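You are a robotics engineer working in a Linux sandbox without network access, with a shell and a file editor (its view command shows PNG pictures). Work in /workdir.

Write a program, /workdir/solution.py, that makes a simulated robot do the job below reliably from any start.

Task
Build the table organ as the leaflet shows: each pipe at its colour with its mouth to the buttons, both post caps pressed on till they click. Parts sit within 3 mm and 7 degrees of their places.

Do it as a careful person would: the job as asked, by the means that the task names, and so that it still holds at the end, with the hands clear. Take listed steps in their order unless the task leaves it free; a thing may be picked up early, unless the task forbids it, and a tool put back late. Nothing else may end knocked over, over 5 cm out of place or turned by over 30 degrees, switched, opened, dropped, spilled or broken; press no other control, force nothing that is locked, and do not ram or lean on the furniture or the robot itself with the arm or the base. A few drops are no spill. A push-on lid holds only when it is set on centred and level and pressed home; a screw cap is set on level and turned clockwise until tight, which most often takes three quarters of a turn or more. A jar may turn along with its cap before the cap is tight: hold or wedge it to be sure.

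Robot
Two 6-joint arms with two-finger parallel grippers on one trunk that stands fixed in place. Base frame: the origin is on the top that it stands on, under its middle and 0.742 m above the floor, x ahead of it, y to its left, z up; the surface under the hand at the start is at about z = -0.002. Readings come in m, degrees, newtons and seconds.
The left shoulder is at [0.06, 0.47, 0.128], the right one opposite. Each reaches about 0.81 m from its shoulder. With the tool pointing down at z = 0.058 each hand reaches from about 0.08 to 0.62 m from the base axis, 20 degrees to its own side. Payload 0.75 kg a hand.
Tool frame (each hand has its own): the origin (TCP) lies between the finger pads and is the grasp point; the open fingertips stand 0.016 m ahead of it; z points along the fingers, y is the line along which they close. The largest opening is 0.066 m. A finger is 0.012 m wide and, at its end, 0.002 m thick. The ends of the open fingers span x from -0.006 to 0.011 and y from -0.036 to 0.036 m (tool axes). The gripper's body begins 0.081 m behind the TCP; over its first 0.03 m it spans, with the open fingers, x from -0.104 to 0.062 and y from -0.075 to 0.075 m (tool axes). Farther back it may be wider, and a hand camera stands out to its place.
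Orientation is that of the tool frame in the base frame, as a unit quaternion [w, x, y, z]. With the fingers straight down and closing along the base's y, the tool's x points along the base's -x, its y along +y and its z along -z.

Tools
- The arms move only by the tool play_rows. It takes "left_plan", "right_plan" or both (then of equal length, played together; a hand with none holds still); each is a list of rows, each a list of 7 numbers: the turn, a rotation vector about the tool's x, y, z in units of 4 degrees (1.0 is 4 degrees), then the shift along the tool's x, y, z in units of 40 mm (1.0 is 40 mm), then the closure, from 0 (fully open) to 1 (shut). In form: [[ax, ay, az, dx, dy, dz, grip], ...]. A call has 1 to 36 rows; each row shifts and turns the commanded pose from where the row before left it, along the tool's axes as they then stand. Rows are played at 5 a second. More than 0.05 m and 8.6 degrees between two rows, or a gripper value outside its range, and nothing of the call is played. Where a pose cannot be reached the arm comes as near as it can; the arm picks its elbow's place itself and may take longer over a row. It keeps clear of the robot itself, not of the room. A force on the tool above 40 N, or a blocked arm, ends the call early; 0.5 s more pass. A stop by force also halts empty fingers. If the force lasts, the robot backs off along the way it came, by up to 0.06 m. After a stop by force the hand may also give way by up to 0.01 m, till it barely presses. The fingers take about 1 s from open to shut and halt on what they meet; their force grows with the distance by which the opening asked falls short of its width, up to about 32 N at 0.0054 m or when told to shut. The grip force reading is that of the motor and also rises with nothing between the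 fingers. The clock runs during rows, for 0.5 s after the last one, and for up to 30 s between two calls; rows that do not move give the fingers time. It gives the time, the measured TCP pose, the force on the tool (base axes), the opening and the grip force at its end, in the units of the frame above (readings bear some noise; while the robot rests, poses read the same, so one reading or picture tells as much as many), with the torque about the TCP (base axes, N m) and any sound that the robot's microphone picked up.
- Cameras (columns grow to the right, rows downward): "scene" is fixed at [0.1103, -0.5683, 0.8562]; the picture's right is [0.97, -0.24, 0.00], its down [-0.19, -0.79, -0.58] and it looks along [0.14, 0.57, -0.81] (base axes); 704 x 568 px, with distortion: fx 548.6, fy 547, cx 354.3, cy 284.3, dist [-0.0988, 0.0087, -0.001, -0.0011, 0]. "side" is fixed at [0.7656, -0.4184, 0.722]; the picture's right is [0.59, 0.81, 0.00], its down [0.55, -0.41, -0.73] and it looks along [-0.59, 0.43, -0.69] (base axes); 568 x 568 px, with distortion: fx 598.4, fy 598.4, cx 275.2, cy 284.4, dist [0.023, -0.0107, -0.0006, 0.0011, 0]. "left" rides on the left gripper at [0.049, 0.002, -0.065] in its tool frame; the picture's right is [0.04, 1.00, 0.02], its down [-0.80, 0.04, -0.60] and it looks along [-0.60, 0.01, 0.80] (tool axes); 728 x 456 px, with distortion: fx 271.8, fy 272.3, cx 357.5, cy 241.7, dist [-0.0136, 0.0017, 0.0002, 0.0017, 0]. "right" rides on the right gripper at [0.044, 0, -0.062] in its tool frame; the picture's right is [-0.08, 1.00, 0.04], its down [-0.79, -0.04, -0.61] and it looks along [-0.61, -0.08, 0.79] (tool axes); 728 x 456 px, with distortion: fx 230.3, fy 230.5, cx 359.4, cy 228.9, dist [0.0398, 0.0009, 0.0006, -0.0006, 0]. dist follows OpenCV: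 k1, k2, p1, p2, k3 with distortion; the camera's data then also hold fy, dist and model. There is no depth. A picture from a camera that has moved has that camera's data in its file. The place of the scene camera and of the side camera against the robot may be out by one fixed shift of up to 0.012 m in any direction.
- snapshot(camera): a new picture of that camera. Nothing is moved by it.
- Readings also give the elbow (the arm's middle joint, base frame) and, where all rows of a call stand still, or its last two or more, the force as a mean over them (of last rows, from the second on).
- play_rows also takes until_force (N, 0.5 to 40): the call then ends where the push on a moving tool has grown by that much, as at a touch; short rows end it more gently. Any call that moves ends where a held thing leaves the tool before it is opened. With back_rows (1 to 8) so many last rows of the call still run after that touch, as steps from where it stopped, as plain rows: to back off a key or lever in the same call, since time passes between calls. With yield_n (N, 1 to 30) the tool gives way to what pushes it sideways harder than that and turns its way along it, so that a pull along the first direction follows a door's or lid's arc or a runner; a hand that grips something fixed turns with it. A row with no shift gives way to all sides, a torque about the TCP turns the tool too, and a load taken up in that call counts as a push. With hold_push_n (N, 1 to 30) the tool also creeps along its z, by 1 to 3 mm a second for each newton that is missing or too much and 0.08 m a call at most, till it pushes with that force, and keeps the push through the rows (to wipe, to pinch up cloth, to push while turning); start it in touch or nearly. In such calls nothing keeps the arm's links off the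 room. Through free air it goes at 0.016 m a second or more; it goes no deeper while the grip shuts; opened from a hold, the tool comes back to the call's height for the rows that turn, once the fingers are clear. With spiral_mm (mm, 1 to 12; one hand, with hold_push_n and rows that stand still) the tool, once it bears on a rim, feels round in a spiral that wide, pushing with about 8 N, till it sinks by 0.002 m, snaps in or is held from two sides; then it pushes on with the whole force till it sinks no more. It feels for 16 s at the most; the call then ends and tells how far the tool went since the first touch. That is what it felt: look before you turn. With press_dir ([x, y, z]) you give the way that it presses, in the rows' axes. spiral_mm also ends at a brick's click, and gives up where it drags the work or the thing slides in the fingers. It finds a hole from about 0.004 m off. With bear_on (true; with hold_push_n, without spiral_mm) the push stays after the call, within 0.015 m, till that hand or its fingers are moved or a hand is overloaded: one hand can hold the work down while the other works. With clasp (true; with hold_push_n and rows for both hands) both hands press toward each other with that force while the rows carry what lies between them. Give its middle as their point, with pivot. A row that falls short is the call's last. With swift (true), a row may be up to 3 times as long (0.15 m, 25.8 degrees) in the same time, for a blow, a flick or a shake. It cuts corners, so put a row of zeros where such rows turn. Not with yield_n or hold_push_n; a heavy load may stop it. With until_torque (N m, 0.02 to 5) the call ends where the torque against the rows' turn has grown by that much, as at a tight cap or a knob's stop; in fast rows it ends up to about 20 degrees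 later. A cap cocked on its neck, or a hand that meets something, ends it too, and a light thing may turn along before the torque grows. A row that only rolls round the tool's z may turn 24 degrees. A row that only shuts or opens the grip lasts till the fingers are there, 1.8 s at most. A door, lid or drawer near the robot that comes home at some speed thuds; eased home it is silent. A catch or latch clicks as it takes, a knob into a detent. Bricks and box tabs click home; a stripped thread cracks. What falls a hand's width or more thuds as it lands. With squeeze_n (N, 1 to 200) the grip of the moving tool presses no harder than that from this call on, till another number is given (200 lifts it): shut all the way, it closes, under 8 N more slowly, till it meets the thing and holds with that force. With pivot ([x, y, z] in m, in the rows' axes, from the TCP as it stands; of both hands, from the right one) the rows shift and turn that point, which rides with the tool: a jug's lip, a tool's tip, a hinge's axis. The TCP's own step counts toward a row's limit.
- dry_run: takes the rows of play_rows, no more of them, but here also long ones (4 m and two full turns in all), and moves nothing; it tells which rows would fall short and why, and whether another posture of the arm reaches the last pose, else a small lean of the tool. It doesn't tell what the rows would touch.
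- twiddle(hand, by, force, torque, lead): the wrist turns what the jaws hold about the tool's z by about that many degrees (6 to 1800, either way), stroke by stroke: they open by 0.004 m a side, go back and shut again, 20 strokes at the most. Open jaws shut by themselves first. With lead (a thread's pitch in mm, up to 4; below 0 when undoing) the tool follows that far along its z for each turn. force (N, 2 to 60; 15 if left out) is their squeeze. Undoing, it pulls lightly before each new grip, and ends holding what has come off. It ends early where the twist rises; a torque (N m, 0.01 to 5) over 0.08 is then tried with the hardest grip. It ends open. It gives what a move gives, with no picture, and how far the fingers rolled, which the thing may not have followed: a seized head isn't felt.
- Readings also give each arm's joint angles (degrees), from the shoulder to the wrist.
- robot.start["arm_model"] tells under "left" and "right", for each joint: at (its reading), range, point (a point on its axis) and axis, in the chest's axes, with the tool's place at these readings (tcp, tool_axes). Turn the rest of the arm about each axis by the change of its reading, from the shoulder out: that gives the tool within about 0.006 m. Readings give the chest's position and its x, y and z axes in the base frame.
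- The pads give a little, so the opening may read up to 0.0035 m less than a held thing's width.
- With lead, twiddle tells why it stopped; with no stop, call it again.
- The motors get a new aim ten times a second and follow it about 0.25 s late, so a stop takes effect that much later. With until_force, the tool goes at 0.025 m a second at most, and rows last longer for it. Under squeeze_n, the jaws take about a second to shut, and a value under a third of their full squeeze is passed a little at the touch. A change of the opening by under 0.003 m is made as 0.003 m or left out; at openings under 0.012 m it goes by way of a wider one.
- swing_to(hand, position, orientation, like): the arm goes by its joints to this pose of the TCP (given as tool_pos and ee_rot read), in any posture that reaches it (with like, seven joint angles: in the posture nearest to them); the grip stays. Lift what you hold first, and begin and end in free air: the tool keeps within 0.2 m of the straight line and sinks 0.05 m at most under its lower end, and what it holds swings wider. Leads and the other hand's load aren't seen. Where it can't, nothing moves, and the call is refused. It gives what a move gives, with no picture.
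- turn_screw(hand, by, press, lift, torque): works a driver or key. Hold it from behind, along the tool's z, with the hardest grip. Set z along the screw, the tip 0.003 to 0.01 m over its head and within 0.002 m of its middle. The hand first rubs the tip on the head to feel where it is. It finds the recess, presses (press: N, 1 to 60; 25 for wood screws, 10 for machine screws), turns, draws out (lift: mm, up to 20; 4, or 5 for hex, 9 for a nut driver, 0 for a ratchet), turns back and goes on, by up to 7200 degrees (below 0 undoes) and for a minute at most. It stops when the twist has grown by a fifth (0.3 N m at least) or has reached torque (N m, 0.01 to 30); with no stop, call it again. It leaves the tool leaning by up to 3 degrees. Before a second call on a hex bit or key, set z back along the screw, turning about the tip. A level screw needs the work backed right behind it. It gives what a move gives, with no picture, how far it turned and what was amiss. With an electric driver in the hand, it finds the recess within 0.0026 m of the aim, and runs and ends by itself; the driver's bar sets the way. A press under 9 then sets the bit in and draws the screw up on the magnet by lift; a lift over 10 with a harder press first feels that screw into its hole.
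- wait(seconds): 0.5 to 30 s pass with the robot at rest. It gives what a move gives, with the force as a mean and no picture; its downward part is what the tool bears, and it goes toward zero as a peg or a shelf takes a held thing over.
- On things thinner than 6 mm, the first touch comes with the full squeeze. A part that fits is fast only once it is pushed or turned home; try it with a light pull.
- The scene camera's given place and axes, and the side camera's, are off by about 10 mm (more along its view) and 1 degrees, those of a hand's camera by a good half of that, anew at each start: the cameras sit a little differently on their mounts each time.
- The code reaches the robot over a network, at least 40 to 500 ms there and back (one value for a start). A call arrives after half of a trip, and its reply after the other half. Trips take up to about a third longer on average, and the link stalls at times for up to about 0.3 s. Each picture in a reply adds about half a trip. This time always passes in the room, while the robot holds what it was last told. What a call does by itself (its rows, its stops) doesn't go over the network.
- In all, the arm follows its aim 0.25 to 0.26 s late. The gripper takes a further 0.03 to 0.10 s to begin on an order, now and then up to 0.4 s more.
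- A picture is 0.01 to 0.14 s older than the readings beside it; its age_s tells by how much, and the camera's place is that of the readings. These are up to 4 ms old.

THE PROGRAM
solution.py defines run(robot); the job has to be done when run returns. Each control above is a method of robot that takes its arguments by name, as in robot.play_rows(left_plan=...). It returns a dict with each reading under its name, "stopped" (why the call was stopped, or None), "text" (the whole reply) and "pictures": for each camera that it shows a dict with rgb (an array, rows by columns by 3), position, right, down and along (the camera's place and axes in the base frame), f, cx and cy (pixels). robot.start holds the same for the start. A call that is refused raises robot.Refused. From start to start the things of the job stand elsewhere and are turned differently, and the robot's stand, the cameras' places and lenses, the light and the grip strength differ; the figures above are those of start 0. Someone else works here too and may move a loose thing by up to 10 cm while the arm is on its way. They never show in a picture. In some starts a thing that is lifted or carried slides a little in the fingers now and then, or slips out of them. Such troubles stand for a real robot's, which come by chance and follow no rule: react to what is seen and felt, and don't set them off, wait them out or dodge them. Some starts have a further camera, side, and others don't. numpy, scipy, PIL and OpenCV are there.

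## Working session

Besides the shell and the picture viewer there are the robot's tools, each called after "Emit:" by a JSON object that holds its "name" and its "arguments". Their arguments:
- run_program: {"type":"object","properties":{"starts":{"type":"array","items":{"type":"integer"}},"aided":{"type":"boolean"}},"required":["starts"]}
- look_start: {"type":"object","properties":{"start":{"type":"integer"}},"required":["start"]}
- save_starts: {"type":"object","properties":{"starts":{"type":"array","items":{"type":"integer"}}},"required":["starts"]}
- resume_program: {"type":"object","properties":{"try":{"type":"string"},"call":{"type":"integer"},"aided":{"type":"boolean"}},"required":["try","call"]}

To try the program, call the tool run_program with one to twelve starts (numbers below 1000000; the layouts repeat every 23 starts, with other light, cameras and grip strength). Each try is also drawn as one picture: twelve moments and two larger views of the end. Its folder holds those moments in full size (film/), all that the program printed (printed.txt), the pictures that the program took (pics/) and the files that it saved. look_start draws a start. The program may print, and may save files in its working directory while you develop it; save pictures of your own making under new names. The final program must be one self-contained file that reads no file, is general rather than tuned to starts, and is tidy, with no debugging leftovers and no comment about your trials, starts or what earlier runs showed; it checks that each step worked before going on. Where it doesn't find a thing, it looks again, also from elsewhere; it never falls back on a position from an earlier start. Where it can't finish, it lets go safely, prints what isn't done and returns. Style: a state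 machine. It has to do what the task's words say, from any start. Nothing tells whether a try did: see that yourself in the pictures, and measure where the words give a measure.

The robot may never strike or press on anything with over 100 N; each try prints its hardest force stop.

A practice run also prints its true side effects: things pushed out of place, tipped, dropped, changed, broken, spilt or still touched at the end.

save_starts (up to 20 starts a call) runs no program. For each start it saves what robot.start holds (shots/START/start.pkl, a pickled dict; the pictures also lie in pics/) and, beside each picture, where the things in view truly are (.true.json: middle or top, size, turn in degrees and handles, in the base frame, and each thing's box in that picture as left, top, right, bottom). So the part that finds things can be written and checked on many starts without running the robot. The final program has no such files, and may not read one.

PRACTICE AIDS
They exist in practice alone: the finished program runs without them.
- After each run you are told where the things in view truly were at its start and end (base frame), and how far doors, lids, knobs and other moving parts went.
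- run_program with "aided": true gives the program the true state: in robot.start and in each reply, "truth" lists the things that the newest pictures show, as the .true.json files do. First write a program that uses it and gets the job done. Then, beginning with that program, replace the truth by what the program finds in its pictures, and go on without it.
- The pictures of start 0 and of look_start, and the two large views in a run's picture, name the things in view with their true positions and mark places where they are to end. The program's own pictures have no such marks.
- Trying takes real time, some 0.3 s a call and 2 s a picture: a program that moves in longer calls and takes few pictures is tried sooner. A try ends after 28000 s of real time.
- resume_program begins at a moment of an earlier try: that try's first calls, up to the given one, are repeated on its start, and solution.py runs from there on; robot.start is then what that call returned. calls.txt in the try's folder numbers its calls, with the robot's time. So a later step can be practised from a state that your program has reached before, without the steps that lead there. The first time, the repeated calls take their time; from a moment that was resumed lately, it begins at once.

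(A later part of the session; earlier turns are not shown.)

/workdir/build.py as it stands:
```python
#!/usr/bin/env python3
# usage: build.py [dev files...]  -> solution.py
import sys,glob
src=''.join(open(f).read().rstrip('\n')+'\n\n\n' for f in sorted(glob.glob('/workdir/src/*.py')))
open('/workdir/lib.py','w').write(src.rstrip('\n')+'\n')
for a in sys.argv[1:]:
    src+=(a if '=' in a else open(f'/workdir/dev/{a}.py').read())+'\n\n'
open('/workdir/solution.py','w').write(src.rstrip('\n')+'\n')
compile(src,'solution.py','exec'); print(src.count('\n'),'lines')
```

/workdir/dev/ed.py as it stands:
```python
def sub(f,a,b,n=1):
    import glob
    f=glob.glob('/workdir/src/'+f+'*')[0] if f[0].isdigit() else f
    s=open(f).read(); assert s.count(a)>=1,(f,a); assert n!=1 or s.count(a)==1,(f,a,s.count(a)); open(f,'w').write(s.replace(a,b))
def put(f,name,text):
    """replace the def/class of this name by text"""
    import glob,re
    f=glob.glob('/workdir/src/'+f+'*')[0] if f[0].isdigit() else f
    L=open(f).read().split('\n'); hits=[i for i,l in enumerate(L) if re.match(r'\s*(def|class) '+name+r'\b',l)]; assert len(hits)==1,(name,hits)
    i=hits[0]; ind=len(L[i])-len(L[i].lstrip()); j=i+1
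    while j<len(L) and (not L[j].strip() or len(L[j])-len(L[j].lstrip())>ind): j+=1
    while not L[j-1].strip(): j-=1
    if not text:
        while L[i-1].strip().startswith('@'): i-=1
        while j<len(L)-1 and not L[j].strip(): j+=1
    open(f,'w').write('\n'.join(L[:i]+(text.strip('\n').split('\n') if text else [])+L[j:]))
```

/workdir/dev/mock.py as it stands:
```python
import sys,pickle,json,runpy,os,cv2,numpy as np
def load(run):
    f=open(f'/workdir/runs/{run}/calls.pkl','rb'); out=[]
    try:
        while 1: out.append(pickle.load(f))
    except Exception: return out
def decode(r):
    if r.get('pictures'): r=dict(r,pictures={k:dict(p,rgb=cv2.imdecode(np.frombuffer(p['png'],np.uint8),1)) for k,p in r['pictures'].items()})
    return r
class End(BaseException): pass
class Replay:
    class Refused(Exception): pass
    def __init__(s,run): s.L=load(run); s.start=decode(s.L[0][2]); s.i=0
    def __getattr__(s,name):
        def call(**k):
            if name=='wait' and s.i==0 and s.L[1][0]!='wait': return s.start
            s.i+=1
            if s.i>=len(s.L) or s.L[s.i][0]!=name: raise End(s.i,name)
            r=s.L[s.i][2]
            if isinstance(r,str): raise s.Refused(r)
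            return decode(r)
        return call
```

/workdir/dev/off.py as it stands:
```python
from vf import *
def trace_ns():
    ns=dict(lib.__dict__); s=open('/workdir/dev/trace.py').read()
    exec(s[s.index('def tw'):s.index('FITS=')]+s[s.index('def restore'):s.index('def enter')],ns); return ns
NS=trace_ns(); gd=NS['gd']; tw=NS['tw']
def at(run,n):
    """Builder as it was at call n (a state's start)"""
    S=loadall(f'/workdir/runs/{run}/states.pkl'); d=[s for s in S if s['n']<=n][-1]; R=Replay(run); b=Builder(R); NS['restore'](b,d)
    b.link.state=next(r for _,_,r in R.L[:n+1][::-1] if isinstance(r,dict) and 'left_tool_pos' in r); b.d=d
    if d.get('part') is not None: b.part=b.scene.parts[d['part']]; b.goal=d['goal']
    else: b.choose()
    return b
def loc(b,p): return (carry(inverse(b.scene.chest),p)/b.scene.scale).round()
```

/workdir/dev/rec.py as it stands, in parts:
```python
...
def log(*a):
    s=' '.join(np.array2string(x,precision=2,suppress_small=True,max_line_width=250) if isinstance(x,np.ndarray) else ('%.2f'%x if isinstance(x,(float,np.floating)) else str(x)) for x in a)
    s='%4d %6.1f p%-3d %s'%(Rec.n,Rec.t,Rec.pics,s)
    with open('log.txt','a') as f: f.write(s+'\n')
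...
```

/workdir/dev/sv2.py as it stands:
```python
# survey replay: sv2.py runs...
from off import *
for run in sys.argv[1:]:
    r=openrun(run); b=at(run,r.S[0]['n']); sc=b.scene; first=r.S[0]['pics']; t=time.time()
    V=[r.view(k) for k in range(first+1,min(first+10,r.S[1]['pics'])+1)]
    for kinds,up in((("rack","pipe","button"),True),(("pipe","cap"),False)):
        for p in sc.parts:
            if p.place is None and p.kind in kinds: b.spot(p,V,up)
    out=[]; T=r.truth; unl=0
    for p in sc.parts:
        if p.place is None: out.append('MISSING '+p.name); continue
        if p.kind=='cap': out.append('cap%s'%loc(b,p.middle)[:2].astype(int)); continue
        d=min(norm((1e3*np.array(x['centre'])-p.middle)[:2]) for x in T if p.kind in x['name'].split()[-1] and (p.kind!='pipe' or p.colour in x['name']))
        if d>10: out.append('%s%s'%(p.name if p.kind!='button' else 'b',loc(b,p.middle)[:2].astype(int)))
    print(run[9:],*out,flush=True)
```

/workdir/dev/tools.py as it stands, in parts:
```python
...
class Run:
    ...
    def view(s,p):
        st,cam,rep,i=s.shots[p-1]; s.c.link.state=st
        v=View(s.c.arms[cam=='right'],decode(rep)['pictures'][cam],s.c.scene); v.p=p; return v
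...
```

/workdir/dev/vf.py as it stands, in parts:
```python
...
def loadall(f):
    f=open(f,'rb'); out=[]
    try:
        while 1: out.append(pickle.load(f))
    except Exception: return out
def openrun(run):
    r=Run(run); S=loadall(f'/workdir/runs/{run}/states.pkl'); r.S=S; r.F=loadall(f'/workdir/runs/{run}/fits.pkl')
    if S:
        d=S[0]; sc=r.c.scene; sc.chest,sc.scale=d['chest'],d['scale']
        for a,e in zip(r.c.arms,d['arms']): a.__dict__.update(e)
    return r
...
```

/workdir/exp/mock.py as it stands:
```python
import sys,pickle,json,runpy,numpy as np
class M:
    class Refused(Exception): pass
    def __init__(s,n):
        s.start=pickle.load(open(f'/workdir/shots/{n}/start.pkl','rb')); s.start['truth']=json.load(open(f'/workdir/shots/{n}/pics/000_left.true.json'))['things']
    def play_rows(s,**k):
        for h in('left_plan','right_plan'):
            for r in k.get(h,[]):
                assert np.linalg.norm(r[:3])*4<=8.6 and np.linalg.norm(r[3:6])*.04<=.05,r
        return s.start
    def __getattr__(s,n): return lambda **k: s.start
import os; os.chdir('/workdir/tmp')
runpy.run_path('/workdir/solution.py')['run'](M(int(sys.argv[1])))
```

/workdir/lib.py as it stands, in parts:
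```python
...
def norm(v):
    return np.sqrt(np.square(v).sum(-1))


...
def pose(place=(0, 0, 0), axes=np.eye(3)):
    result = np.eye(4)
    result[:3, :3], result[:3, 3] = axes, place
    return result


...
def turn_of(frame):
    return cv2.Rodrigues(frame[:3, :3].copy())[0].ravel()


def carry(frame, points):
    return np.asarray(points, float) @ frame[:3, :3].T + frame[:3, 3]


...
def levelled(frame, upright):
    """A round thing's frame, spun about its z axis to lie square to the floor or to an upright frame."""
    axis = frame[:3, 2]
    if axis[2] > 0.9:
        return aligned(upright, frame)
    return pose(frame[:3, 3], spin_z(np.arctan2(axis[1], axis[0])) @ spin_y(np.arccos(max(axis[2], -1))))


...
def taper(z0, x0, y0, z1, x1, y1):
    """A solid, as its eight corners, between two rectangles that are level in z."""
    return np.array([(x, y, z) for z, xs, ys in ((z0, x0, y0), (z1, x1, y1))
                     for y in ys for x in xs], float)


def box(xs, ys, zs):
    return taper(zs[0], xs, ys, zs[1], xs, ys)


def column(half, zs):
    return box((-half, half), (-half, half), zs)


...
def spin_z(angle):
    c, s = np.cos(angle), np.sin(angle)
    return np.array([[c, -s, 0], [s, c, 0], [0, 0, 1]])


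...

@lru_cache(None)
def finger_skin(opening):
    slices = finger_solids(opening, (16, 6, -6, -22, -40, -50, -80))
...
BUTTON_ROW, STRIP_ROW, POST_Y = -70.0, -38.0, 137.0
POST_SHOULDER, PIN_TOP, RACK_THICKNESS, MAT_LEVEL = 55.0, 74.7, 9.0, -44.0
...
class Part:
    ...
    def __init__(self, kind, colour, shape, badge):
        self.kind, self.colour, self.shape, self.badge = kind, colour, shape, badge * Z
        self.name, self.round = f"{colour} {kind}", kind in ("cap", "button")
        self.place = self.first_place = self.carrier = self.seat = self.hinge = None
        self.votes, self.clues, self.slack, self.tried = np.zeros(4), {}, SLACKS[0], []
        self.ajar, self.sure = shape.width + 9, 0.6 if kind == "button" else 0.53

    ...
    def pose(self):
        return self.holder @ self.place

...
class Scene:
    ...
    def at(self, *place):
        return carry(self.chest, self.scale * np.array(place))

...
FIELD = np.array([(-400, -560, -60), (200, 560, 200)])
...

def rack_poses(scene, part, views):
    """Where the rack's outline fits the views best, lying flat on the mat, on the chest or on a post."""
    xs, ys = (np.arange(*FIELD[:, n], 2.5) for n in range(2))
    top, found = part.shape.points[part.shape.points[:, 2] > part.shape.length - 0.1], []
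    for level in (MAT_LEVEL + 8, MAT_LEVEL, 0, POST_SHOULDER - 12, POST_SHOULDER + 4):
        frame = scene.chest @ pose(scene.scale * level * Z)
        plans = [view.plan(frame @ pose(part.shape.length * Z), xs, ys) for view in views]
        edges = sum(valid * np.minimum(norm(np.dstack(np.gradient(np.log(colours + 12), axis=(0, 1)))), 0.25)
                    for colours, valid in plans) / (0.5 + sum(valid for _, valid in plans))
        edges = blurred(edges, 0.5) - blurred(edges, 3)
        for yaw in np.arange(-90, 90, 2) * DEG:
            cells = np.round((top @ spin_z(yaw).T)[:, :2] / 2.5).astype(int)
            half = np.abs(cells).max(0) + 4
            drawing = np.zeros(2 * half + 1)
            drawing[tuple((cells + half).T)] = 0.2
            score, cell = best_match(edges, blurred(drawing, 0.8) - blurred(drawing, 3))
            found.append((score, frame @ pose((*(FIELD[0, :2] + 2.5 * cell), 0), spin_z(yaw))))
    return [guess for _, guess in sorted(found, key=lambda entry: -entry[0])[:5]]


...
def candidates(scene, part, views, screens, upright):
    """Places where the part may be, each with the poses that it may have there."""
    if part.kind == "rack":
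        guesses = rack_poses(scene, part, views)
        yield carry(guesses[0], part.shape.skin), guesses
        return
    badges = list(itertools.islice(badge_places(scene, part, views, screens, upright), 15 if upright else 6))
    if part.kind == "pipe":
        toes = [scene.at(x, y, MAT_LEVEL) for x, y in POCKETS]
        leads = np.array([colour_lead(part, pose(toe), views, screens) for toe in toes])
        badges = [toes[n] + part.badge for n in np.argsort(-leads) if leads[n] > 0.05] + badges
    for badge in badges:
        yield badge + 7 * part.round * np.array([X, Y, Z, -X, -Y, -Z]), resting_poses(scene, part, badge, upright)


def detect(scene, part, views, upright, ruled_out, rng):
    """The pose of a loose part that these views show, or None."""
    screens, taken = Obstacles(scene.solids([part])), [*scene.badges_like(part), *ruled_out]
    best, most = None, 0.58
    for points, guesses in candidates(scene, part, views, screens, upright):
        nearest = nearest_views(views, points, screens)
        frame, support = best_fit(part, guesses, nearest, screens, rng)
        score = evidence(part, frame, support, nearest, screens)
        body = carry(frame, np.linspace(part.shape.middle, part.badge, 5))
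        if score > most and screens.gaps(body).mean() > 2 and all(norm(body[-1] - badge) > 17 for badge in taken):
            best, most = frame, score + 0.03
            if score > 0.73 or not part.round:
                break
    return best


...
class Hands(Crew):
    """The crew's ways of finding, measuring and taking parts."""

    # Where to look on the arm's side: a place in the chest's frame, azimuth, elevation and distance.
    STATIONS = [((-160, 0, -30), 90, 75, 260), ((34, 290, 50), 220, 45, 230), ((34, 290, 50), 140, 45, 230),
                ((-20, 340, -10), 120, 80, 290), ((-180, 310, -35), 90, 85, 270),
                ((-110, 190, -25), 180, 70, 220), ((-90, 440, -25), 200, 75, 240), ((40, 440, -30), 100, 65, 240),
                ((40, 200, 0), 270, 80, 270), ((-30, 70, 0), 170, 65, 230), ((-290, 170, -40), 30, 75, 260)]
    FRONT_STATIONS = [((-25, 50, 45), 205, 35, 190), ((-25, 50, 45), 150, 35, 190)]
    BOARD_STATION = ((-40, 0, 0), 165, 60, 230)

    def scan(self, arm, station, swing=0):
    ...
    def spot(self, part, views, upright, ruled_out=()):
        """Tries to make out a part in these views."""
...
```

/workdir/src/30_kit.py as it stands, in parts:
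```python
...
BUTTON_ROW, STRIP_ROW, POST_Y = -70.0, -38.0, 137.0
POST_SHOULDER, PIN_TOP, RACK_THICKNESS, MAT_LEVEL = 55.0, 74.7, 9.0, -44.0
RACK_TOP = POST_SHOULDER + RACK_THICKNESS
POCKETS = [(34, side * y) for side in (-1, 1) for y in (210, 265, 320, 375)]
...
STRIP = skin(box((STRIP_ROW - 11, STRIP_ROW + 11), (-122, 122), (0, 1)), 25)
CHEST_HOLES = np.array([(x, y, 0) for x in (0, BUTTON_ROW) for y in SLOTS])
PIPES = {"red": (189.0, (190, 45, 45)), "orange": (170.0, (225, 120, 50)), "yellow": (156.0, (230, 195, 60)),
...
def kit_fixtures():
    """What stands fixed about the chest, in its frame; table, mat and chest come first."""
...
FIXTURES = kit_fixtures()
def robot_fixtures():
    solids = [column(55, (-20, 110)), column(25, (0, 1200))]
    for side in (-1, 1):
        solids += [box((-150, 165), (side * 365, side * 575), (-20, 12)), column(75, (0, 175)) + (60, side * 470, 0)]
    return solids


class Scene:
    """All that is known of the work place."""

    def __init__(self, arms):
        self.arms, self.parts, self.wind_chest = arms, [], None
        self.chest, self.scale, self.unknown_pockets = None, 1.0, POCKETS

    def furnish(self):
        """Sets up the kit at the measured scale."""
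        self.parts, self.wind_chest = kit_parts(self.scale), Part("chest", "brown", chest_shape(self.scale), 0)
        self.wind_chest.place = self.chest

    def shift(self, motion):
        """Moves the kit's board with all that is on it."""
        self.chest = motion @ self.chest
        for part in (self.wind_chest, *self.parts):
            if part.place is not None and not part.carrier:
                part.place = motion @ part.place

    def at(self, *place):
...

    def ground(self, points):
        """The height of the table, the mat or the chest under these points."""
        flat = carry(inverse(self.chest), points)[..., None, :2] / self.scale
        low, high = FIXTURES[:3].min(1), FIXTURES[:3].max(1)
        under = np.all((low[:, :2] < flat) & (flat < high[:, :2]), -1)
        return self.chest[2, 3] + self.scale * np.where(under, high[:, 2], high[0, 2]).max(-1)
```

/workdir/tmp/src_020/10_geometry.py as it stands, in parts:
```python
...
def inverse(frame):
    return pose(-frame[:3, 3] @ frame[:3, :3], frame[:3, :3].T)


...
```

```bash
cd /workdir && cat > tmp/e2.py <<'EOF'
from ed import *
sub('65','''            found.append((score, frame @ pose((*(FIELD[0, :2] + 2.5 * cell), 0), spin_z(yaw))))
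''','''            guess = frame @ pose((*(FIELD[0, :2] + 2.5 * cell), 0), spin_z(yaw))
            found.append((score, on_post(scene, guess) if level > 0 else guess))
''')
sub('65','''def rack_poses(''','''def on_post(scene, frame):
    """A pose of the rack, shifted by the least that puts one of its ends on a post."""
    ends = scene.scale * POST_Y * np.array([Y, -Y])
    shifts = np.vstack(carry(scene.chest, ends)[:, None] - carry(frame, ends)) * (1, 1, 0)
    return pose(min(shifts, key=norm)) @ frame


def rack_poses(''')
sub('65','for level in (MAT_LEVEL + 8, MAT_LEVEL, 0, POST_SHOULDER - 12, POST_SHOULDER + 4):','for level in (MAT_LEVEL + 8, MAT_LEVEL, 0, POST_SHOULDER - 14, POST_SHOULDER + 4):')
sub('65','''        guesses = rack_poses(scene, part, views)
        yield carry(guesses[0], part.shape.skin), guesses
        return
''','''        yield from ((carry(guess, part.shape.skin), [guess] * 3) for guess in rack_poses(scene, part, views))
        return
''')
sub('65','''            if score > 0.73 or not part.round:''','''            if score > (0.85 if part.kind == "rack" else 0.73) or part.kind == "pipe":''')
sub('30','''0.6 if kind == "button" else 0.53''','''0.6 if kind in ("button", "rack") else 0.53''')
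EOF
./py tmp/e2.py && python3 build.py rec trace "TMAX=4500" && cat > tmp/t1.py <<'EOF'
from off import *
import lib
bf=lib.best_fit
def bf2(*a):
    f,s=bf(*a); L.append((tuple(int(x) for x in loc(b,f[:3,3])),round(float(s),2))); return f,s
lib.best_fit=bf2
run='025_start63'; r=openrun(run); b=at(run,166); sc=b.scene; p=sc.parts[0]
V=[]
for k in range(52,58):
    v=r.view(k); v.scene=sc; V.append(v); L=[]
    if len(V)>1: b.spot(p,V,True); print(k,L,None if p.place is None else loc(b,p.pose[:3,3]))
for run in sys.argv[1:]:
    r=openrun(run); b=at(run,r.S[0]['n']); sc=b.scene; first=r.S[0]['pics']; p=sc.parts[0]; L=[]
    V=[r.view(k) for k in range(first+1,min(first+10,r.S[1]['pics'])+1)]
    b.spot(p,V,True); print(run,L,None if p.place is None else loc(b,p.pose[:3,3]),[round(float(f[4]),2) for f in r.F if f[1]=='dark rack'][:3],flush=True)
EOF
./py tmp/t1.py $(cd runs; ls -d 025_* 023_*) 2>&1 | sed 's/np.int64//g'
```

```text
2552 lines
53 [((24, -4, 40), 0.87)] [24. -4. 40.]
54 [((24, -4, 40), 0.87)] [24. -4. 40.]
55 [((-24, 15, -35), 0.57), ((24, -4, 40), 0.89)] [24. -4. 40.]
56 [((-358, 115, -47), 0.0), ((24, -4, 40), 0.89)] [24. -4. 40.]
57 [((24, -4, 40), 0.89)] [24. -4. 40.]
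023_start26 [((-165, -24, -36), 0.91)] [-165.  -24.  -36.] [1.0, 0.9, 0.89]
023_start29 [((-156, 24, -37), 0.9)] [-156.   24.  -37.] [1.0, 0.9, 0.9]
023_start41 [((-167, 1, -36), 0.86)] [-167.    1.  -36.] [1.0, 0.69, 0.83]
023_start47 [((-155, 3, -37), 0.91)] [-155.    3.  -37.] [1.0, 0.84, 0.82]
023_start49 [((-166, -24, -36), 0.91)] [-166.  -24.  -36.] [1.0, 0.88, 0.89]
023_start51 [((-155, -24, -37), 0.89)] [-155.  -24.  -37.] [1.0, 0.85, 0.75]
023_start57 [((-160, 17, -37), 0.84)] [-160.   17.  -37.] [1.0, 0.88, 0.89]
023_start64 [((-167, -1, -37), 0.92)] [-167.   -1.  -37.] [1.0, 0.82, 0.87]
025_start46 [((-169, 14, -37), 0.91)] [-169.   14.  -37.] [1.0, 0.89, 0.9]
025_start50 [((-163, 11, -37), 0.85)] [-163.   11.  -37.] [1.0, 0.84, 0.89]
025_start53 [((-157, 11, -37), 0.9)] [-157.   11.  -37.] [1.0, 0.83, 0.89]
025_start54 [((-167, 1, -37), 0.95)] [-167.    1.  -37.] [1.0, 0.83, 0.82]
025_start55 [((-168, 17, -39), 0.86)] [-168.   17.  -39.] [1.0, 0.8, 0.84]
025_start56 [((-159, 7, -36), 0.9)] [-159.    7.  -36.] [1.0, 0.84, 0.88]
025_start58 [((-172, -5, -36), 0.91)] [-172.   -5.  -36.] [1.0, 0.85, 0.85]
025_start59 [((-157, -2, -36), 0.85)] [-157.   -2.  -36.] [1.0, 0.79, 0.83]
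025_start60 [((-162, -5, -37), 0.95)] [-162.   -5.  -37.] [1.0, 0.87, 0.86]
025_start61 [((-167, 0, -37), 0.92)] [-167.   -0.  -37.] [1.0, 0.86, 0.88]
025_start62 [((-148, 17, -36), 0.93)] [-148.   17.  -36.] [1.0, 0.86, 0.84]
025_start63 [((-167, 1, -37), 0.91)] [-167.    1.  -37.] [1.0, 0.8, 0.86]
```

```bash
cd /workdir && cat dev/res.py; python3 build.py rec trace "$(./py dev/res.py 025_start63 165); ORDER='r'; TMAX=1500" && tail -c 300 solution.py | head -5
```

```text
# res.py run [call] -> lists states or prints RESUME arg
from vf import *
import base64,zlib
S=loadall(f'/workdir/runs/{sys.argv[1]}/states.pkl')
if len(sys.argv)<3: print(' '.join(f"{s['n']}:{s['state']}" for s in S if s['state']!='choose'))
else:
    d=[s for s in S if s['n']==int(sys.argv[2])][-1]; print("RESUME='%s'"%base64.b64encode(zlib.compress(pickle.dumps(d))).decode())
2552 lines
IXz3XxZ/tB49futFPmyE8joU8ezjxarfFbrJ6UWnQVoAOpUPvtJ9fZ6vJruZXPTwBwYwBEbPa5bP1LRCWWk9GpcrwQvvO/HfBHf+aQgSS+OZ2DtN0hFHpMfRpn9ZOTx1M+PLhmySRDcinh5Lmzm5T9vvt5P7t3295SHhnb6mp09s4Pb7zcQ2br8zTW7m9vV2xpct3X4X4UAhkwnekkp/Siv+Kb3mT+nVf0or/ymt8qe06p/Sa+mxFBqXLxlHntgsztnN24lOWfF/sdWGEQ=='; ORDER='r'; TMAX=1500
```

Emit:
{"name": "resume_program", "arguments": {"try": "025_start63", "call": 165, "aided": true}}

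```text
start 63: the program ran to its end; ended at 468 s after 60 calls; force stops 0; side effects: none; picture: runs/026_start63/film.png
truly, at the start (base frame, m): pipe rack middle [0.227, -0.028, 0.014], turned 99.0 degrees; red tipped pipe middle [0.473, -0.311, 0.096], turned 99.0 degrees; organ button middle [0.347, 0.171, 0.021], turned -71.0 degrees; orange tipped pipe middle [0.481, -0.365, 0.086], turned 99.0 degrees; organ button middle [0.311, 0.249, 0.021], turned -31.0 degrees; yellow tipped pipe middle [0.392, 0.209, 0.079], turned -75.0 degrees; organ button middle [0.229, 0.28, 0.021], turned -89.0 degrees; green tipped pipe middle [0.366, 0.371, 0.075], turned -75.0 degrees; organ button middle [0.302, 0.354, 0.021], turned 24.0 degrees; teal tipped pipe middle [0.456, -0.203, 0.068], turned 105.0 degrees; organ button middle [0.43, -0.173, 0.021], turned -134.0 degrees; blue tipped pipe middle [0.464, -0.257, 0.063], turned -177.0 degrees; organ button middle [0.4, -0.24, 0.021], turned 175.0 degrees; purple tipped pipe middle [0.383, 0.263, 0.057], turned 15.0 degrees; organ button middle [0.405, -0.33, 0.021], turned -48.0 degrees; white tipped pipe middle [0.375, 0.317, 0.055], turned 99.0 degrees
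truly, at the end (base frame, m): pipe rack middle [0.371, 0.005, 0.105], turned 108.0 degrees; red tipped pipe middle [0.473, -0.311, 0.096], turned 99.0 degrees; organ button middle [0.347, 0.171, 0.021], turned -71.0 degrees; orange tipped pipe middle [0.481, -0.365, 0.086], turned 99.0 degrees; organ button middle [0.311, 0.249, 0.021], turned -31.0 degrees; yellow tipped pipe middle [0.392, 0.209, 0.079], turned -75.0 degrees; organ button middle [0.229, 0.28, 0.021], turned -89.0 degrees; green tipped pipe middle [0.367, 0.371, 0.075], turned -75.0 degrees; organ button middle [0.302, 0.354, 0.021], turned 24.0 degrees; teal tipped pipe middle [0.456, -0.203, 0.068], turned 105.0 degrees; organ button middle [0.43, -0.174, 0.021], turned -134.0 degrees; blue tipped pipe middle [0.464, -0.257, 0.063], turned -177.0 degrees; organ button middle [0.4, -0.24, 0.021], turned 175.0 degrees; purple tipped pipe middle [0.383, 0.263, 0.057], turned 15.0 degrees; organ button middle [0.405, -0.33, 0.021], turned -48.0 degrees; white tipped pipe middle [0.375, 0.317, 0.055], turned 99.0 degrees
Not done: left cap, right cap, green pipe, yellow pipe, orange pipe, red pipe, teal pipe, blue pipe, purple pipe, white pipe, button 4, button 3, button 2, button 1, button 5, button 6, button 7, button 8
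```

```bash
cd /workdir && cat dev/shift.py dev/drift.py | head -40; cat > tmp/t2.py <<'EOF'
from off import *
R=Replay('026_start63') if 0 else Replay('025_start63')
seen={}
for n,(_,_,r) in enumerate(R.L):
    if isinstance(r,dict) and r.get('truth'):
        for x in r['truth']:
            seen.setdefault(x['name'],[]).append((n,x.get('centre'),x.get('turn_deg',x.get('turn'))))
for k,v in seen.items(): print(k,len(v),v[0],v[-1])
print(R.L[0][2].get('truth',[{}])[0] if isinstance(R.L[0][2],dict) else '')
EOF
./py tmp/t2.py | cut -c1-200 | head -40; grep -h " board " runs/02[2-5]*/log.txt | awk '{gsub(/[][]/," "); if ($5*$5+$6*$6>9 || $10*$10>1) print}' | head -20
```

```text
from vf import *
for run in sys.argv[1:]:
    L=loadall(f'/workdir/runs/{run}/calls.pkl'); last=None; out=[]; log=[l.split() for l in open(f'/workdir/runs/{run}/log.txt')]
    states=[(int(w[0]),' '.join(w[4:-2])) for w in log if len(w)>4 and w[3]=='STATE']; n0=min(n for n,s in states if 'cap' in s)
    for n,(name,k,r) in enumerate(L):
        if n>n0 and name=='snapshot' and isinstance(r,dict) and r.get('truth'):
            t=[t for t in r['truth'] if 'rack' in t['name']]
            if t:
                v=np.r_[1e3*np.array(t[0]['centre'][:2]),t[0]['yaw']]
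                if last is not None and (norm((v-last[1])[:2])>3.5): out.append('%d-%d %s %s'%(last[0],n,[s for m,s in states if m<n][-1],(v-last[1]).round(1)))
                if last is None: first=v
                last=(n,v)
    print(run,(last[1]-first).round(1),'; '.join(out))
# drift.py run... : estimate of the chest less the true rack, over time
from vf import *
for run in sys.argv[1:]:
    L=loadall(f'/workdir/runs/{run}/calls.pkl'); S=[s for s in loadall(f'/workdir/runs/{run}/states.pkl') if s['parts'][0][2]]; T={}
    for n,(name,k,r) in enumerate(L):
        if name=='snapshot' and isinstance(r,dict) and r.get('truth'):
            for t in r['truth']:
                if 'rack' in t['name']: T[n]=np.r_[1e3*np.array(t['centre'][:2]),t['yaw']]
    out=[];last=None
    for s in S:
        t=T[max(n for n in T if n<=s['n'])]; e=np.r_[s['chest'][:2,3],turn_of(s['chest'])[2]/DEG]-t; e[2]=e[2]%180-90
        if last is None or norm((e-last)[:2])>1.8: out.append('%d:%s'%(s['n'],e.round(1))); last=e
    print(run,' '.join(out[:14]))
pipe rack 1756 (0, [0.227, -0.028, 0.014], None) (1755, [0.401, 0.01, 0.09], None)
red tipped pipe 1756 (0, [0.473, -0.311, 0.096], None) (1755, [0.488, -0.301, 0.095], None)
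organ button 12292 (0, [0.347, 0.171, 0.021], None) (1755, [0.414, -0.329, 0.021], None)
orange tipped pipe 1756 (0, [0.481, -0.365, 0.086], None) (1755, [0.496, -0.356, 0.086], None)
yellow tipped pipe 1756 (0, [0.392, 0.209, 0.079], None) (1755, [0.394, 0.21, 0.079], None)
green tipped pipe 1756 (0, [0.366, 0.371, 0.075], None) (1755, [0.367, 0.371, 0.075], None)
teal tipped pipe 1756 (0, [0.456, -0.203, 0.068], None) (1755, [0.463, -0.202, 0.068], None)
blue tipped pipe 1756 (0, [0.464, -0.257, 0.063], None) (1755, [0.472, -0.256, 0.063], None)
purple tipped pipe 1756 (0, [0.383, 0.263, 0.057], None) (1755, [0.385, 0.264, 0.057], None)
white tipped pipe 1756 (0, [0.375, 0.317, 0.055], None) (1755, [0.376, 0.317, 0.055], None)
{'name': 'pipe rack', 'centre': [0.227, -0.028, 0.014], 'size': [0.298, 0.044, 0.009], 'yaw': 99.0, 'tilt': 0, 'foot_top_z': [0.01, 0.019]}
 145  318.2 p46  board  -2.84 -1.33  0.    0.    0.    0.92 
 201  396.4 p61  board  -2.84  1.14  0.    0.    0.    0.87 
 984 2377.4 p291 board   1.72  3.6   0.    0.    0.   -0.28 
 158  343.1 p49  board  -17.72   8.98   0.     0.     0.    10.   
```

View /workdir/runs/026_start63/film.png

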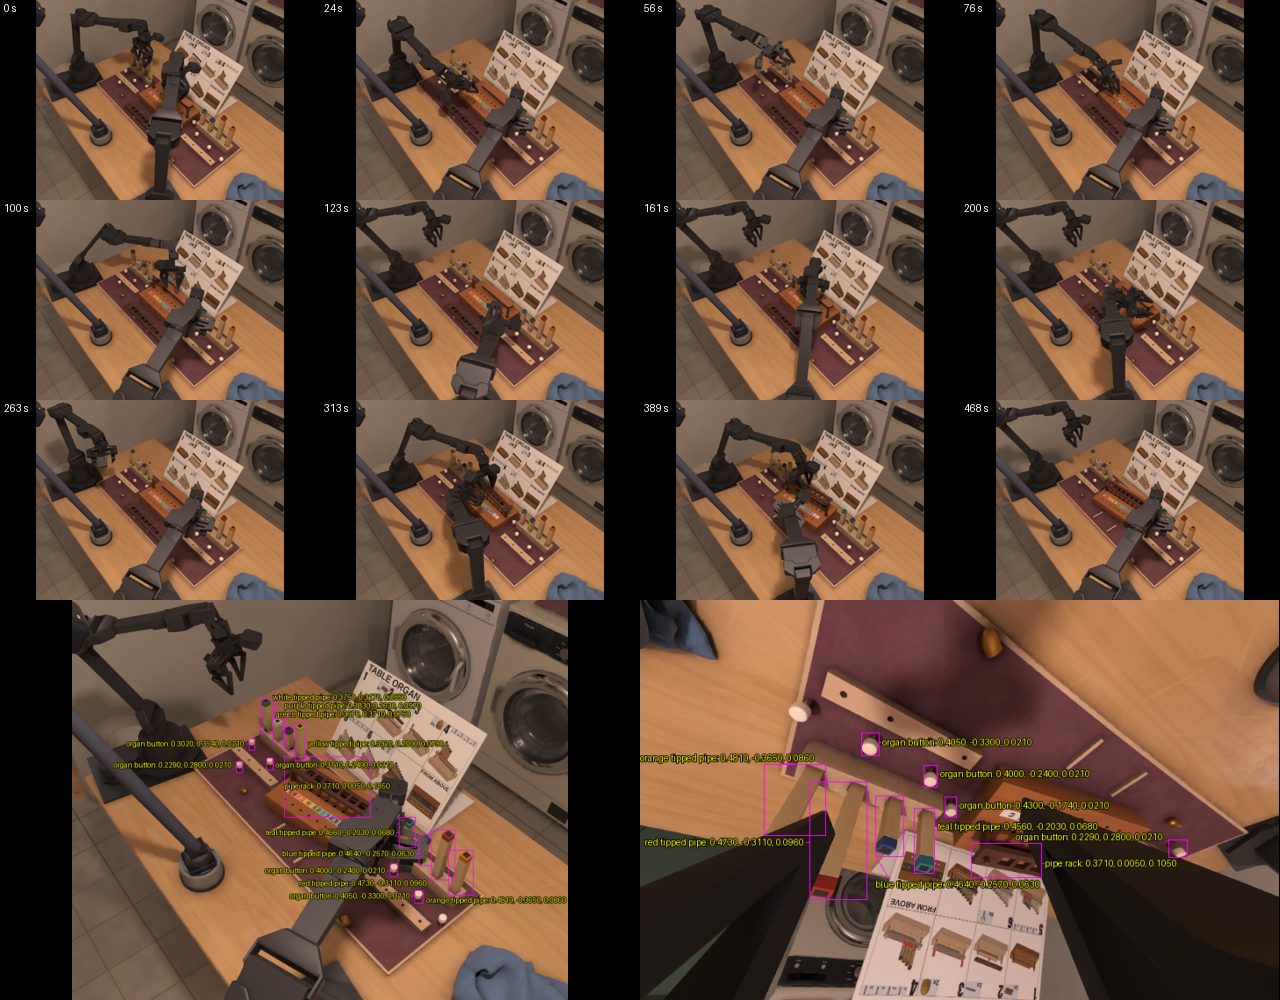

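```bash
cd /workdir && cat > tmp/t3.py <<'EOF'
from vf import *
for run in sys.argv[1:]:
    try:
        L=loadall(f'/workdir/runs/{run}/calls.pkl'); log=[l.split() for l in open(f'/workdir/runs/{run}/log.txt')]
        states=[(int(w[0]),' '.join(w[4:-2])) for w in log if len(w)>4 and w[3]=='STATE']; n0=min(n for n,s in states if 'cap' in s); n1=min(n for n,s in states if 'button' in s)
    except Exception as e: continue
    T=[(n,r['truth']) for n,(name,k,r) in enumerate(L) if name=='snapshot' and isinstance(r,dict) and r.get('truth')]
    a=[t for n,t in T if n>=n0][0]; b=[t for n,t in T if n<=n1][-1]
    def g(t,s): return np.array([x['centre'][:2] for x in t if s in x['name']])*1e3
    dr=g(b,'rack')-g(a,'rack'); db=g(b,'button')-g(a,'button')
    print(run,'chest',dr[0].round(),'buttons',np.median(db,0).round(), 'end chest',(g(T[-1][1],'rack')-g(a,'rack'))[0].round(),flush=True)
EOF
./py tmp/t3.py $(cd runs; ls -d 01[89]_* 02[0-5]_*) 2>&1 | awk '{s=$0; gsub(/[][]/," "); if ($3*$3+$4*$4>=4 || $6*$6+$7*$7>=2) print s}' | sed -E 's/ +/ /g'
```

```text
018_start0 chest [-4. 1.] buttons [0. 0.] end chest [-5. 2.]
018_start10 chest [-2. 2.] buttons [-1. 1.] end chest [-3. 4.]
018_start2 chest [-3. -2.] buttons [0. 0.] end chest [-6. -5.]
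018_start5 chest [0. 3.] buttons [0. 0.] end chest [-1. 2.]
018_start6 chest [0. 3.] buttons [0. 0.] end chest [0. 2.]
018_start7 chest [-3. -2.] buttons [0. 0.] end chest [-6. -3.]
019_start11 chest [-2. -4.] buttons [0. 0.] end chest [-3. -4.]
019_start2 chest [-3. 3.] buttons [0. 0.] end chest [-4. 3.]
019_start4 chest [-1. 0.] buttons [-1. 1.] end chest [-2. -1.]
019_start6 chest [-1. 2.] buttons [0. 0.] end chest [-2. 2.]
019_start8 chest [-2. -1.] buttons [0. 0.] end chest [-2. -1.]
019_start9 chest [-1. 2.] buttons [0. 0.] end chest [-2. 0.]
020_start12 chest [0. 2.] buttons [0. 0.] end chest [7. 3.]
020_start13 chest [-2. -1.] buttons [0. 0.] end chest [-3. 0.]
021_start12 chest [-2. 2.] buttons [0. 0.] end chest [-2. 2.]
021_start13 chest [ 0. -3.] buttons [0. 0.] end chest [ 0. -4.]
022_start24 chest [-1. -2.] buttons [0. 0.] end chest [-2. 2.]
022_start28 chest [-1. 3.] buttons [0. 0.] end chest [-2. 3.]
022_start33 chest [-2. -1.] buttons [0. 0.] end chest [-2. -1.]
022_start35 chest [-3. 1.] buttons [0. 0.] end chest [-4. 0.]
022_start40 chest [-1. 2.] buttons [0. 0.] end chest [-2. 3.]
022_start42 chest [-1. 2.] buttons [0. 0.] end chest [-1. 2.]
023_start29 chest [ 0. -2.] buttons [ 0. -1.] end chest [ 0. -2.]
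023_start41 chest [-4. -2.] buttons [0. 0.] end chest [-6. -5.]
023_start57 chest [-3. -1.] buttons [-1. 0.] end chest [-5. -2.]
023_start64 chest [-2. -1.] buttons [0. 0.] end chest [-4. -1.]
025_start46 chest [ 2. -2.] buttons [0. 0.] end chest [-1. -4.]
025_start53 chest [-3. 2.] buttons [0. 0.] end chest [-4. 1.]
025_start54 chest [-1. 2.] buttons [0. 0.] end chest [-2. 1.]
025_start56 chest [-2. 1.] buttons [0. 0.] end chest [-2. 1.]
025_start58 chest [0. 3.] buttons [0. 0.] end chest [-1. 3.]
025_start59 chest [-5. 1.] buttons [0. 0.] end chest [-6. 2.]
025_start61 chest [-2. 2.] buttons [0. 0.] end chest [-2. 4.]
```

```bash
cd /workdir && grep -n -E "FIXTURES|\.chest|\.at\(|board|BOARD" src/*.py | grep -v "wind_chest" | cut -c1-190; grep -n -E "board|shift|'chest'" dev/trace.py dev/tools.py dev/rec.py | cut -c1-260
```

```text
src/30_kit.py:97:    return Shape(scale, [body, post + POST_Y * Y, post - POST_Y * Y], marks, FIXTURES[2:3], 171)
src/30_kit.py:238:        return self.scene.chest @ self.place
src/30_kit.py:247:        return self.scene.at(-120, np.sign(self.place[1, 3]) * 300, 0)
src/30_kit.py:306:FIXTURES = kit_fixtures()
src/30_kit.py:321:        self.chest, self.scale, self.unknown_pockets = None, 1.0, POCKETS
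src/30_kit.py:329:        """Moves the kit's board with all that is on it."""
src/30_kit.py:330:        self.chest = motion @ self.chest
src/30_kit.py:336:        return carry(self.chest, self.scale * np.array(place))
src/30_kit.py:342:        if self.chest is None:
src/30_kit.py:344:        return [*carry(self.chest, self.scale * FIXTURES), *robot_fixtures()]
src/30_kit.py:351:        if self.chest is None:
src/30_kit.py:355:        return list(carry(self.chest, self.scale * np.array(zones)))
src/30_kit.py:361:                                and all(norm((middle - self.at(x, y, 0))[:2]) > 25 for middle in found)]
src/30_kit.py:381:        at_hole = norm((self.at(*CHEST_HOLES) - frame[:3, 3])[:, :2]).min() < 8
src/30_kit.py:391:        flat = carry(inverse(self.chest), points)[..., None, :2] / self.scale
src/30_kit.py:392:        low, high = FIXTURES[:3].min(1), FIXTURES[:3].max(1)
src/30_kit.py:394:        return self.chest[2, 3] + self.scale * np.where(under, high[:, 2], high[0, 2]).max(-1)
src/50_view.py:115:        strip = carry(self.scene.chest, self.scene.scale * STRIP)
src/55_calibration.py:35:        if scene.chest is None:
src/55_calibration.py:38:            return scene.chest, 70, np.arange(-10, 11, 2), scene.scale * np.arange(0.88, 1.13, 0.03)
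src/55_calibration.py:39:        return scene.chest, 12, (-1.5, 0, 1.5), [scene.scale]
src/55_calibration.py:60:        needed = 13 if self.scene.chest is None else 9 if self.count(view.arm) < 6 else 6
src/55_calibration.py:61:        if len(holes) < needed or self.scene.chest is None and np.ptp(holes % 8) < 7:
src/55_calibration.py:63:        if self.scene.chest is None:
src/55_calibration.py:64:            self.scene.chest, self.scene.scale = frame, scale
src/55_calibration.py:75:        colours, valid = view.plan(scene.chest, scene.scale * self.XS, scene.scale * self.YS)
src/55_calibration.py:88:        points = np.array([self.scene.at(*spot[1:]) for spot in spots])
src/55_calibration.py:94:        holes = carry(self.scene.chest, self.scene.scale * CHEST_HOLES)
src/55_calibration.py:106:            scene.chest, scene.scale = pose(values[:3], spin_z(values[3])), values[4]
src/55_calibration.py:114:        now = np.r_[scene.chest[:3, 3], turn_of(scene.chest)[2], scene.scale,
src/65_find.py:9:    local, gaps = carry(inverse(scene.chest), points), screens.gaps(points)
src/65_find.py:52:    azimuths = np.arange(0, 360, 12 if part.kind == "pipe" else 30) * DEG + turn_of(scene.chest)[2]
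src/65_find.py:89:    shifts = np.vstack(carry(scene.chest, ends)[:, None] - carry(frame, ends)) * (1, 1, 0)
src/65_find.py:98:        frame = scene.chest @ pose(scene.scale * level * Z)
src/65_find.py:164:        toes = [scene.at(x, y, MAT_LEVEL) for x, y in POCKETS]
src/65_find.py:196:    return points + np.clip(scene.chest[2, 3] + 2 - points[:, 2:], 0, 9) * Z
src/70_crew.py:89:        holes = carry(scene.chest, scene.scale * CHEST_HOLES + Z)
src/70_crew.py:92:                   for q in viewpoints(arm, scene.at(-35, y, 0), heading(azimuth * DEG, elevation * DEG), distance)]
src/75_plan.py:99:            frame = pose(scene.at(-158, y, MAT_LEVEL + rise * (not part.round)),
src/75_plan.py:100:                         scene.chest[:3, :3] @ spin_z(azimuth * DEG)) @ stance
src/75_plan.py:124:            tool = hand_down(self.scene.at(-158, y, 0), azimuth * DEG, pitch * DEG)
src/80_hands.py:12:    BOARD_STATION = ((-40, 0, 0), 165, 60, 230)
src/80_hands.py:18:        points = [self.scene.at(x + dx, arm.sign * y + dy, z + dz)
src/80_hands.py:20:        azimuth = turn_of(self.scene.chest)[2] + arm.sign * (azimuth + swing) * DEG
src/80_hands.py:52:            (self.scene.at(*np.multiply(entry[1][0], (1, entry[0].sign, 1))) - near)[:2]))
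src/80_hands.py:94:    def sight_board(self, view, motion=np.eye(4)):
src/80_hands.py:98:    def follow_board(self, views):
src/80_hands.py:99:        """Takes from these views how far the kit's board has crept on the table."""
src/80_hands.py:100:        chest, fits = self.scene.chest, map(self.sight_board, views)
src/80_hands.py:105:    def check_board(self):
src/80_hands.py:106:        """Looks whether the kit's board has been pushed, however far."""
src/80_hands.py:108:        for view in self.scan(self.free_arm(scene.at(0, 0, 0)), self.BOARD_STATION):
src/80_hands.py:109:            frame = self.calibration.search(view, scene.chest, 110, np.arange(-20, 21, 2), [scene.scale])[1]
src/80_hands.py:110:            leap = frame @ inverse(scene.chest)
src/80_hands.py:111:            if self.sight_board(view, leap).support > max(self.sight_board(view).support + 0.08, 0.5):
src/80_hands.py:113:            self.follow_board([view])
src/90_job.py:34:        self.seats, self.last_seen = kit_seats(scene, self.calibration.order), scene.at(0, 0, 0)
src/90_job.py:91:            part.pose = levelled(part.pose, self.scene.chest)
src/90_job.py:202:        self.follow_board(views)
src/90_job.py:225:        """Frees the hands after a setback and makes sure where the board and the part are."""
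src/90_job.py:236:        self.check_board()
dev/trace.py:23:    sc=b.scene; sc.chest,sc.scale,sc.unknown_pockets,b.calibration.order=d['chest'],d['scale'],d.get('pockets',[]),d['order']; b.calibration.count=lambda arm:12
dev/trace.py:58:wrap(Scene,'shift',lambda r,b,s,m:log('board',tw(inverse(b)@s.chest)),lambda s,m:s.chest)
dev/rec.py:26:            extra=[l for l in r['text'].split('\n') if not l.startswith(('left','right','chest','time_s'))]
```

```bash
cd /workdir && cat > tmp/e3.py <<'EOF'
from ed import *
import re
sub('30','marks, FIXTURES[2:3], 171)','marks, [CHEST], 171)')
sub('30','''CHEST_HOLES = ''','''MAT, CHEST = box((-216, 103), (-419, 419), (-90, MAT_LEVEL)), box((-94, 77), (-152.4, 152.4), (-90, 0))
CHEST_HOLES = ''')
sub('30','''POST_SHOULDER, PIN_TOP, RACK_THICKNESS, MAT_LEVEL = 55.0, 74.7, 9.0, -44.0
''','''POST_SHOULDER, PIN_TOP, RACK_THICKNESS, MAT_LEVEL, TABLE_LEVEL = 55.0, 74.7, 9.0, -44.0, -52.0
''')
put('30','kit_fixtures','''
def mat_fixtures():
    """Table, mat, leaflet and the holders of the parts."""
    solids = [box((-900, 900), (-1200, 1200), (-400, TABLE_LEVEL)), MAT,
              taper(-60, (112, 400), (-320, 320), 400, (280, 400), (-320, 320))]
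    for side in (-1, 1):
        solids += [box(xs, (side * inner, side * outer), (-90, MAT_LEVEL + height)) for xs, inner, outer, height in
                   (((14, 54), 188, 400, 40), ((-92, -60), 188, 400, 14), ((-198, -134), 54, 62, 8))]
    return np.array(solids)


def chest_fixtures():
    """The chest with its bellows and its posts."""
    solids = [CHEST, box((34, 82), (-110, 110), (0, 36))]
    for y in (-POST_Y, POST_Y):
        solids += [column(4.5, (0, POST_SHOULDER)) + y * Y, column(3, (0, PIN_TOP)) + y * Y]
    return np.array(solids)
''')
sub('30','''FIXTURES = kit_fixtures()


''','')
sub('30','''    """All that is known of the work place."""
''','''    """All that is known of the work place. The mat's frame is where the chest's was before it slid."""
''')
sub('30','''        self.chest, self.scale, self.unknown_pockets = None, 1.0, POCKETS
''','''        self.chest, self.slide, self.scale, self.unknown_pockets = None, np.eye(4), 1.0, POCKETS

    @property
    def mat(self):
        return inverse(self.slide) @ self.chest
''')
put('30','shift','''
    def shift(self, motion):
        """Moves the chest with all that is seated on it."""
        self.chest, self.slide = motion @ self.chest, motion @ self.slide
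        for part in (self.wind_chest, *(part for part in self.parts if part.seat)):
            part.place = motion @ part.place
''')
sub('30','return carry(self.chest, self.scale * np.array(place))','return carry(self.mat, self.scale * np.array(place))')
sub('30','''        return [*carry(self.chest, self.scale * FIXTURES), *robot_fixtures()]''','''        return [*carry(self.mat, self.scale * mat_fixtures()), *carry(self.chest, self.scale * chest_fixtures()),
                *robot_fixtures()]''')
sub('30','return list(carry(self.chest, self.scale * np.array(zones)))','return list(self.at(*zones))')
sub('30','norm((self.at(*CHEST_HOLES) - frame','norm((carry(self.chest, self.scale * CHEST_HOLES) - frame')
put('30','ground','''
    def ground(self, points):
        """The height of the table, the mat or the chest under these points."""
        level = TABLE_LEVEL
        for frame, solid in ((self.mat, MAT), (self.chest, CHEST)):
            flat, low, high = carry(inverse(frame), points)[..., :2] / self.scale, solid.min(0), solid.max(0)
            level = np.where(np.all((low[:2] < flat) & (flat < high[:2]), -1), high[2], level)
        return self.chest[2, 3] + self.scale * level
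''')
sub('30','[*carry(self.mat, self.scale * mat_fixtures()), *carry(self.chest, self.scale * chest_fixtures()),\n                *robot_fixtures()]','[*self.at(*mat_fixtures()), *carry(self.chest, self.scale * chest_fixtures()), *robot_fixtures()]')
sub('65','carry(inverse(scene.chest), points), screens','carry(inverse(scene.mat), points), screens')
sub('65','turn_of(scene.chest)[2]','turn_of(scene.mat)[2]')
sub('75','scene.chest[:3, :3] @ spin_z(azimuth','scene.mat[:3, :3] @ spin_z(azimuth')
sub('80','turn_of(self.scene.chest)[2]','turn_of(self.scene.mat)[2]')
sub('90','levelled(part.pose, self.scene.chest)','levelled(part.pose, self.scene.mat)')
sub('80',"how far the kit's board has crept on the table","how far the chest has crept on the mat")
sub('80',"Looks whether the kit's board has been pushed","Looks whether the chest has been pushed")
sub('80',"a place in the chest's frame","a place in the mat's frame")
sub('90','where the board and the part are','where the chest and the part are')
for f in ('80','90'):
    sub(f,'_board','_chest',0)
sub('80','BOARD_STATION','CHEST_STATION',0)
EOF
./py tmp/e3.py; sed -n 12,34p dev/trace.py | cut -c1-420; grep -n "def .*_chest" src/*.py
```

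```text
def tw(f): t=twist_of(f); return np.r_[t[:3],t[3:]/DEG]
def gd(g):
    z=g.tool[:3,2]; return '%s(h%.0f p%.0f a%.0f)'%(g.arm.side[0],carry(g.tool,PAD)[2],np.arccos(np.clip(-z[2],-1,1))/DEG*(1 if g.tool[2,0]<=0 else -1),np.arctan2(-g.tool[0,1],g.tool[1,1])/DEG)
FITS=open('fits.pkl','wb'); STATES=open('states.pkl','wb')
def keep(tag,part,view,frame,support,scene): pickle.dump((tag,part.name,view.p,frame,support,np.float32(scene.solids([part]))),FITS); FITS.flush()
def snapstate(b):
    sc=b.scene; ix=lambda L,o:None if o is None else L.index(o)
    return dict(n=Rec.n,pics=Rec.pics,chest=sc.chest,scale=sc.scale,pockets=sc.unknown_pockets,order=b.calibration.order,
      arms=[{k:(v if k!='palette' else {n:[np.median(s,0)] for n,s in v.items()}) if k!='lags' else v[-40:] for k,v in a.__dict__.items() if k not in('link','load','camera_skin')} for a in b.arms],
      parts=[(p.place,ix(b.arms,p.carrier),p.seat and p.seat.name,p.votes) for p in sc.parts],seat=b.seat and b.seat.name,last=b.last_seen,part=ix(sc.parts,b.part),goal=b.goal,homes={x.name:x.home for x in b.seats})
def restore(b,d):
    sc=b.scene; sc.chest,sc.scale,sc.unknown_pockets,b.calibration.order=d['chest'],d['scale'],d.get('pockets',[]),d['order']; b.calibration.count=lambda arm:12
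    for a,e in zip(b.arms,d['arms']): a.__dict__.update(e)
    sc.furnish(); b.seats=kit_seats(sc,d['order']); b.last_seen=sc.at(0,0,0)
    for p,(pl,c,s,v) in zip(sc.parts,d['parts']):
        p.place,p.votes=pl,v
        if c is not None: p.carrier=b.arms[c]; p.pass_to(p.carrier); b.part=p
        if s is not None: p.seat=next(x for x in b.seats if x.name==s) if isinstance(s,str) else b.seats[s]; p.seat.part=p
    b.seat=next((x for x in b.seats if x.name==d['seat']),None) if 'seat' in d else next(x for x in b.seats if not x.part)
    for x in b.seats: x.home=d.get('homes',{}).get(x.name,True if x.part else x.home)
    if d.get('last') is not None: b.last_seen=d['last']
def enter(name):
    def f(b):
src/70_crew.py:74:    def find_chest(self, arm):
src/70_crew.py:85:    def study_chest(self, arm, count, distances):
src/80_hands.py:94:    def sight_chest(self, view, motion=np.eye(4)):
src/80_hands.py:98:    def follow_chest(self, views):
src/80_hands.py:105:    def check_chest(self):
```

```bash
cd /workdir && cat > tmp/e4.py <<'EOF'
from ed import *
put('30','shift','''
    def shift(self, motion):
        """Moves the chest with all that is on it."""
        for part in (self.wind_chest, *self.parts):
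            if part.place is not None and not part.carrier and self.ground(part.middle) > self.chest[2, 3] - 1:
                part.place = motion @ part.place
        self.chest, self.slide = motion @ self.chest, motion @ self.slide
''')
for n in ('mat','chest','robot'): sub('30',f'def {n}_fixtures():',f'@lru_cache(None)\ndef {n}_fixtures():')
sub('/workdir/dev/trace.py',"chest=sc.chest,","chest=sc.chest,slide=sc.slide,")
sub('/workdir/dev/trace.py',"b.calibration.count=lambda arm:12","b.calibration.count=lambda arm:12; sc.slide=d.get('slide',np.eye(4))")
EOF
./py tmp/e4.py; python3 build.py rec trace "TMAX=4500" && ./py dev/sv2.py 025_start61 025_start59; ./sb 025_start61 025_start59 025_start46 025_start54
```

```text
2562 lines
61 cap[-108 -340] cap[-177  348] b[ -17 -388]
59 cap[-209  244] cap[-134 -334] b[   7 -448]
== 025_start61 1049 2528.3 cpu 162.27 The organ is built.
193   SETBACK chain no way was found to bring the brass cap to its seat
770   SETBACK lower the white button could not be made out at its seat
796   SETBACK lower the white button could not be made out at its seat
821   SETBACK lower the white button could not be made out at its seat
916   SETBACK lower the white button could not be made out at its seat
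946   SETBACK pick the white button was not seen in its place
969   SETBACK chain no way was found to bring the white button to its seat
969   SETBACK chain no way was found to bring the white button to its seat
976   SETBACK play the right arm was stopped: stopped in row 1 (right hand): the force on the tool passed its limit at 4
987   SETBACK chain no way was found to bring the white button to its seat
987   SETBACK chain no way was found to bring the white button to its seat
976   STOPPED play_rows stopped in row 1 (right hand): the force on the tool passed its limit at 40 N (the readings are from after the stop); the commanded pose
== 025_start59 888 1818.1 cpu 147.15 The organ is built.
705   SETBACK chain no way was found to bring the white button to its seat
710   SETBACK chain no way was found to bring the white button to its seat
== 025_start46 916 1861.8 cpu 161.71 The organ is built.
218   SETBACK pick the fingers missed the brass cap
== 025_start54 934 1905.7 cpu 140.61 The organ is built.
381   SETBACK play the left arm was stopped: stopped in row 1 (right hand): the held thing left the tool; the commanded 
757   SETBACK pick the white button was not seen in its place
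381   STOPPED play_rows stopped in row 1 (right hand): the held thing left the tool; the commanded pose is now the measured one
```

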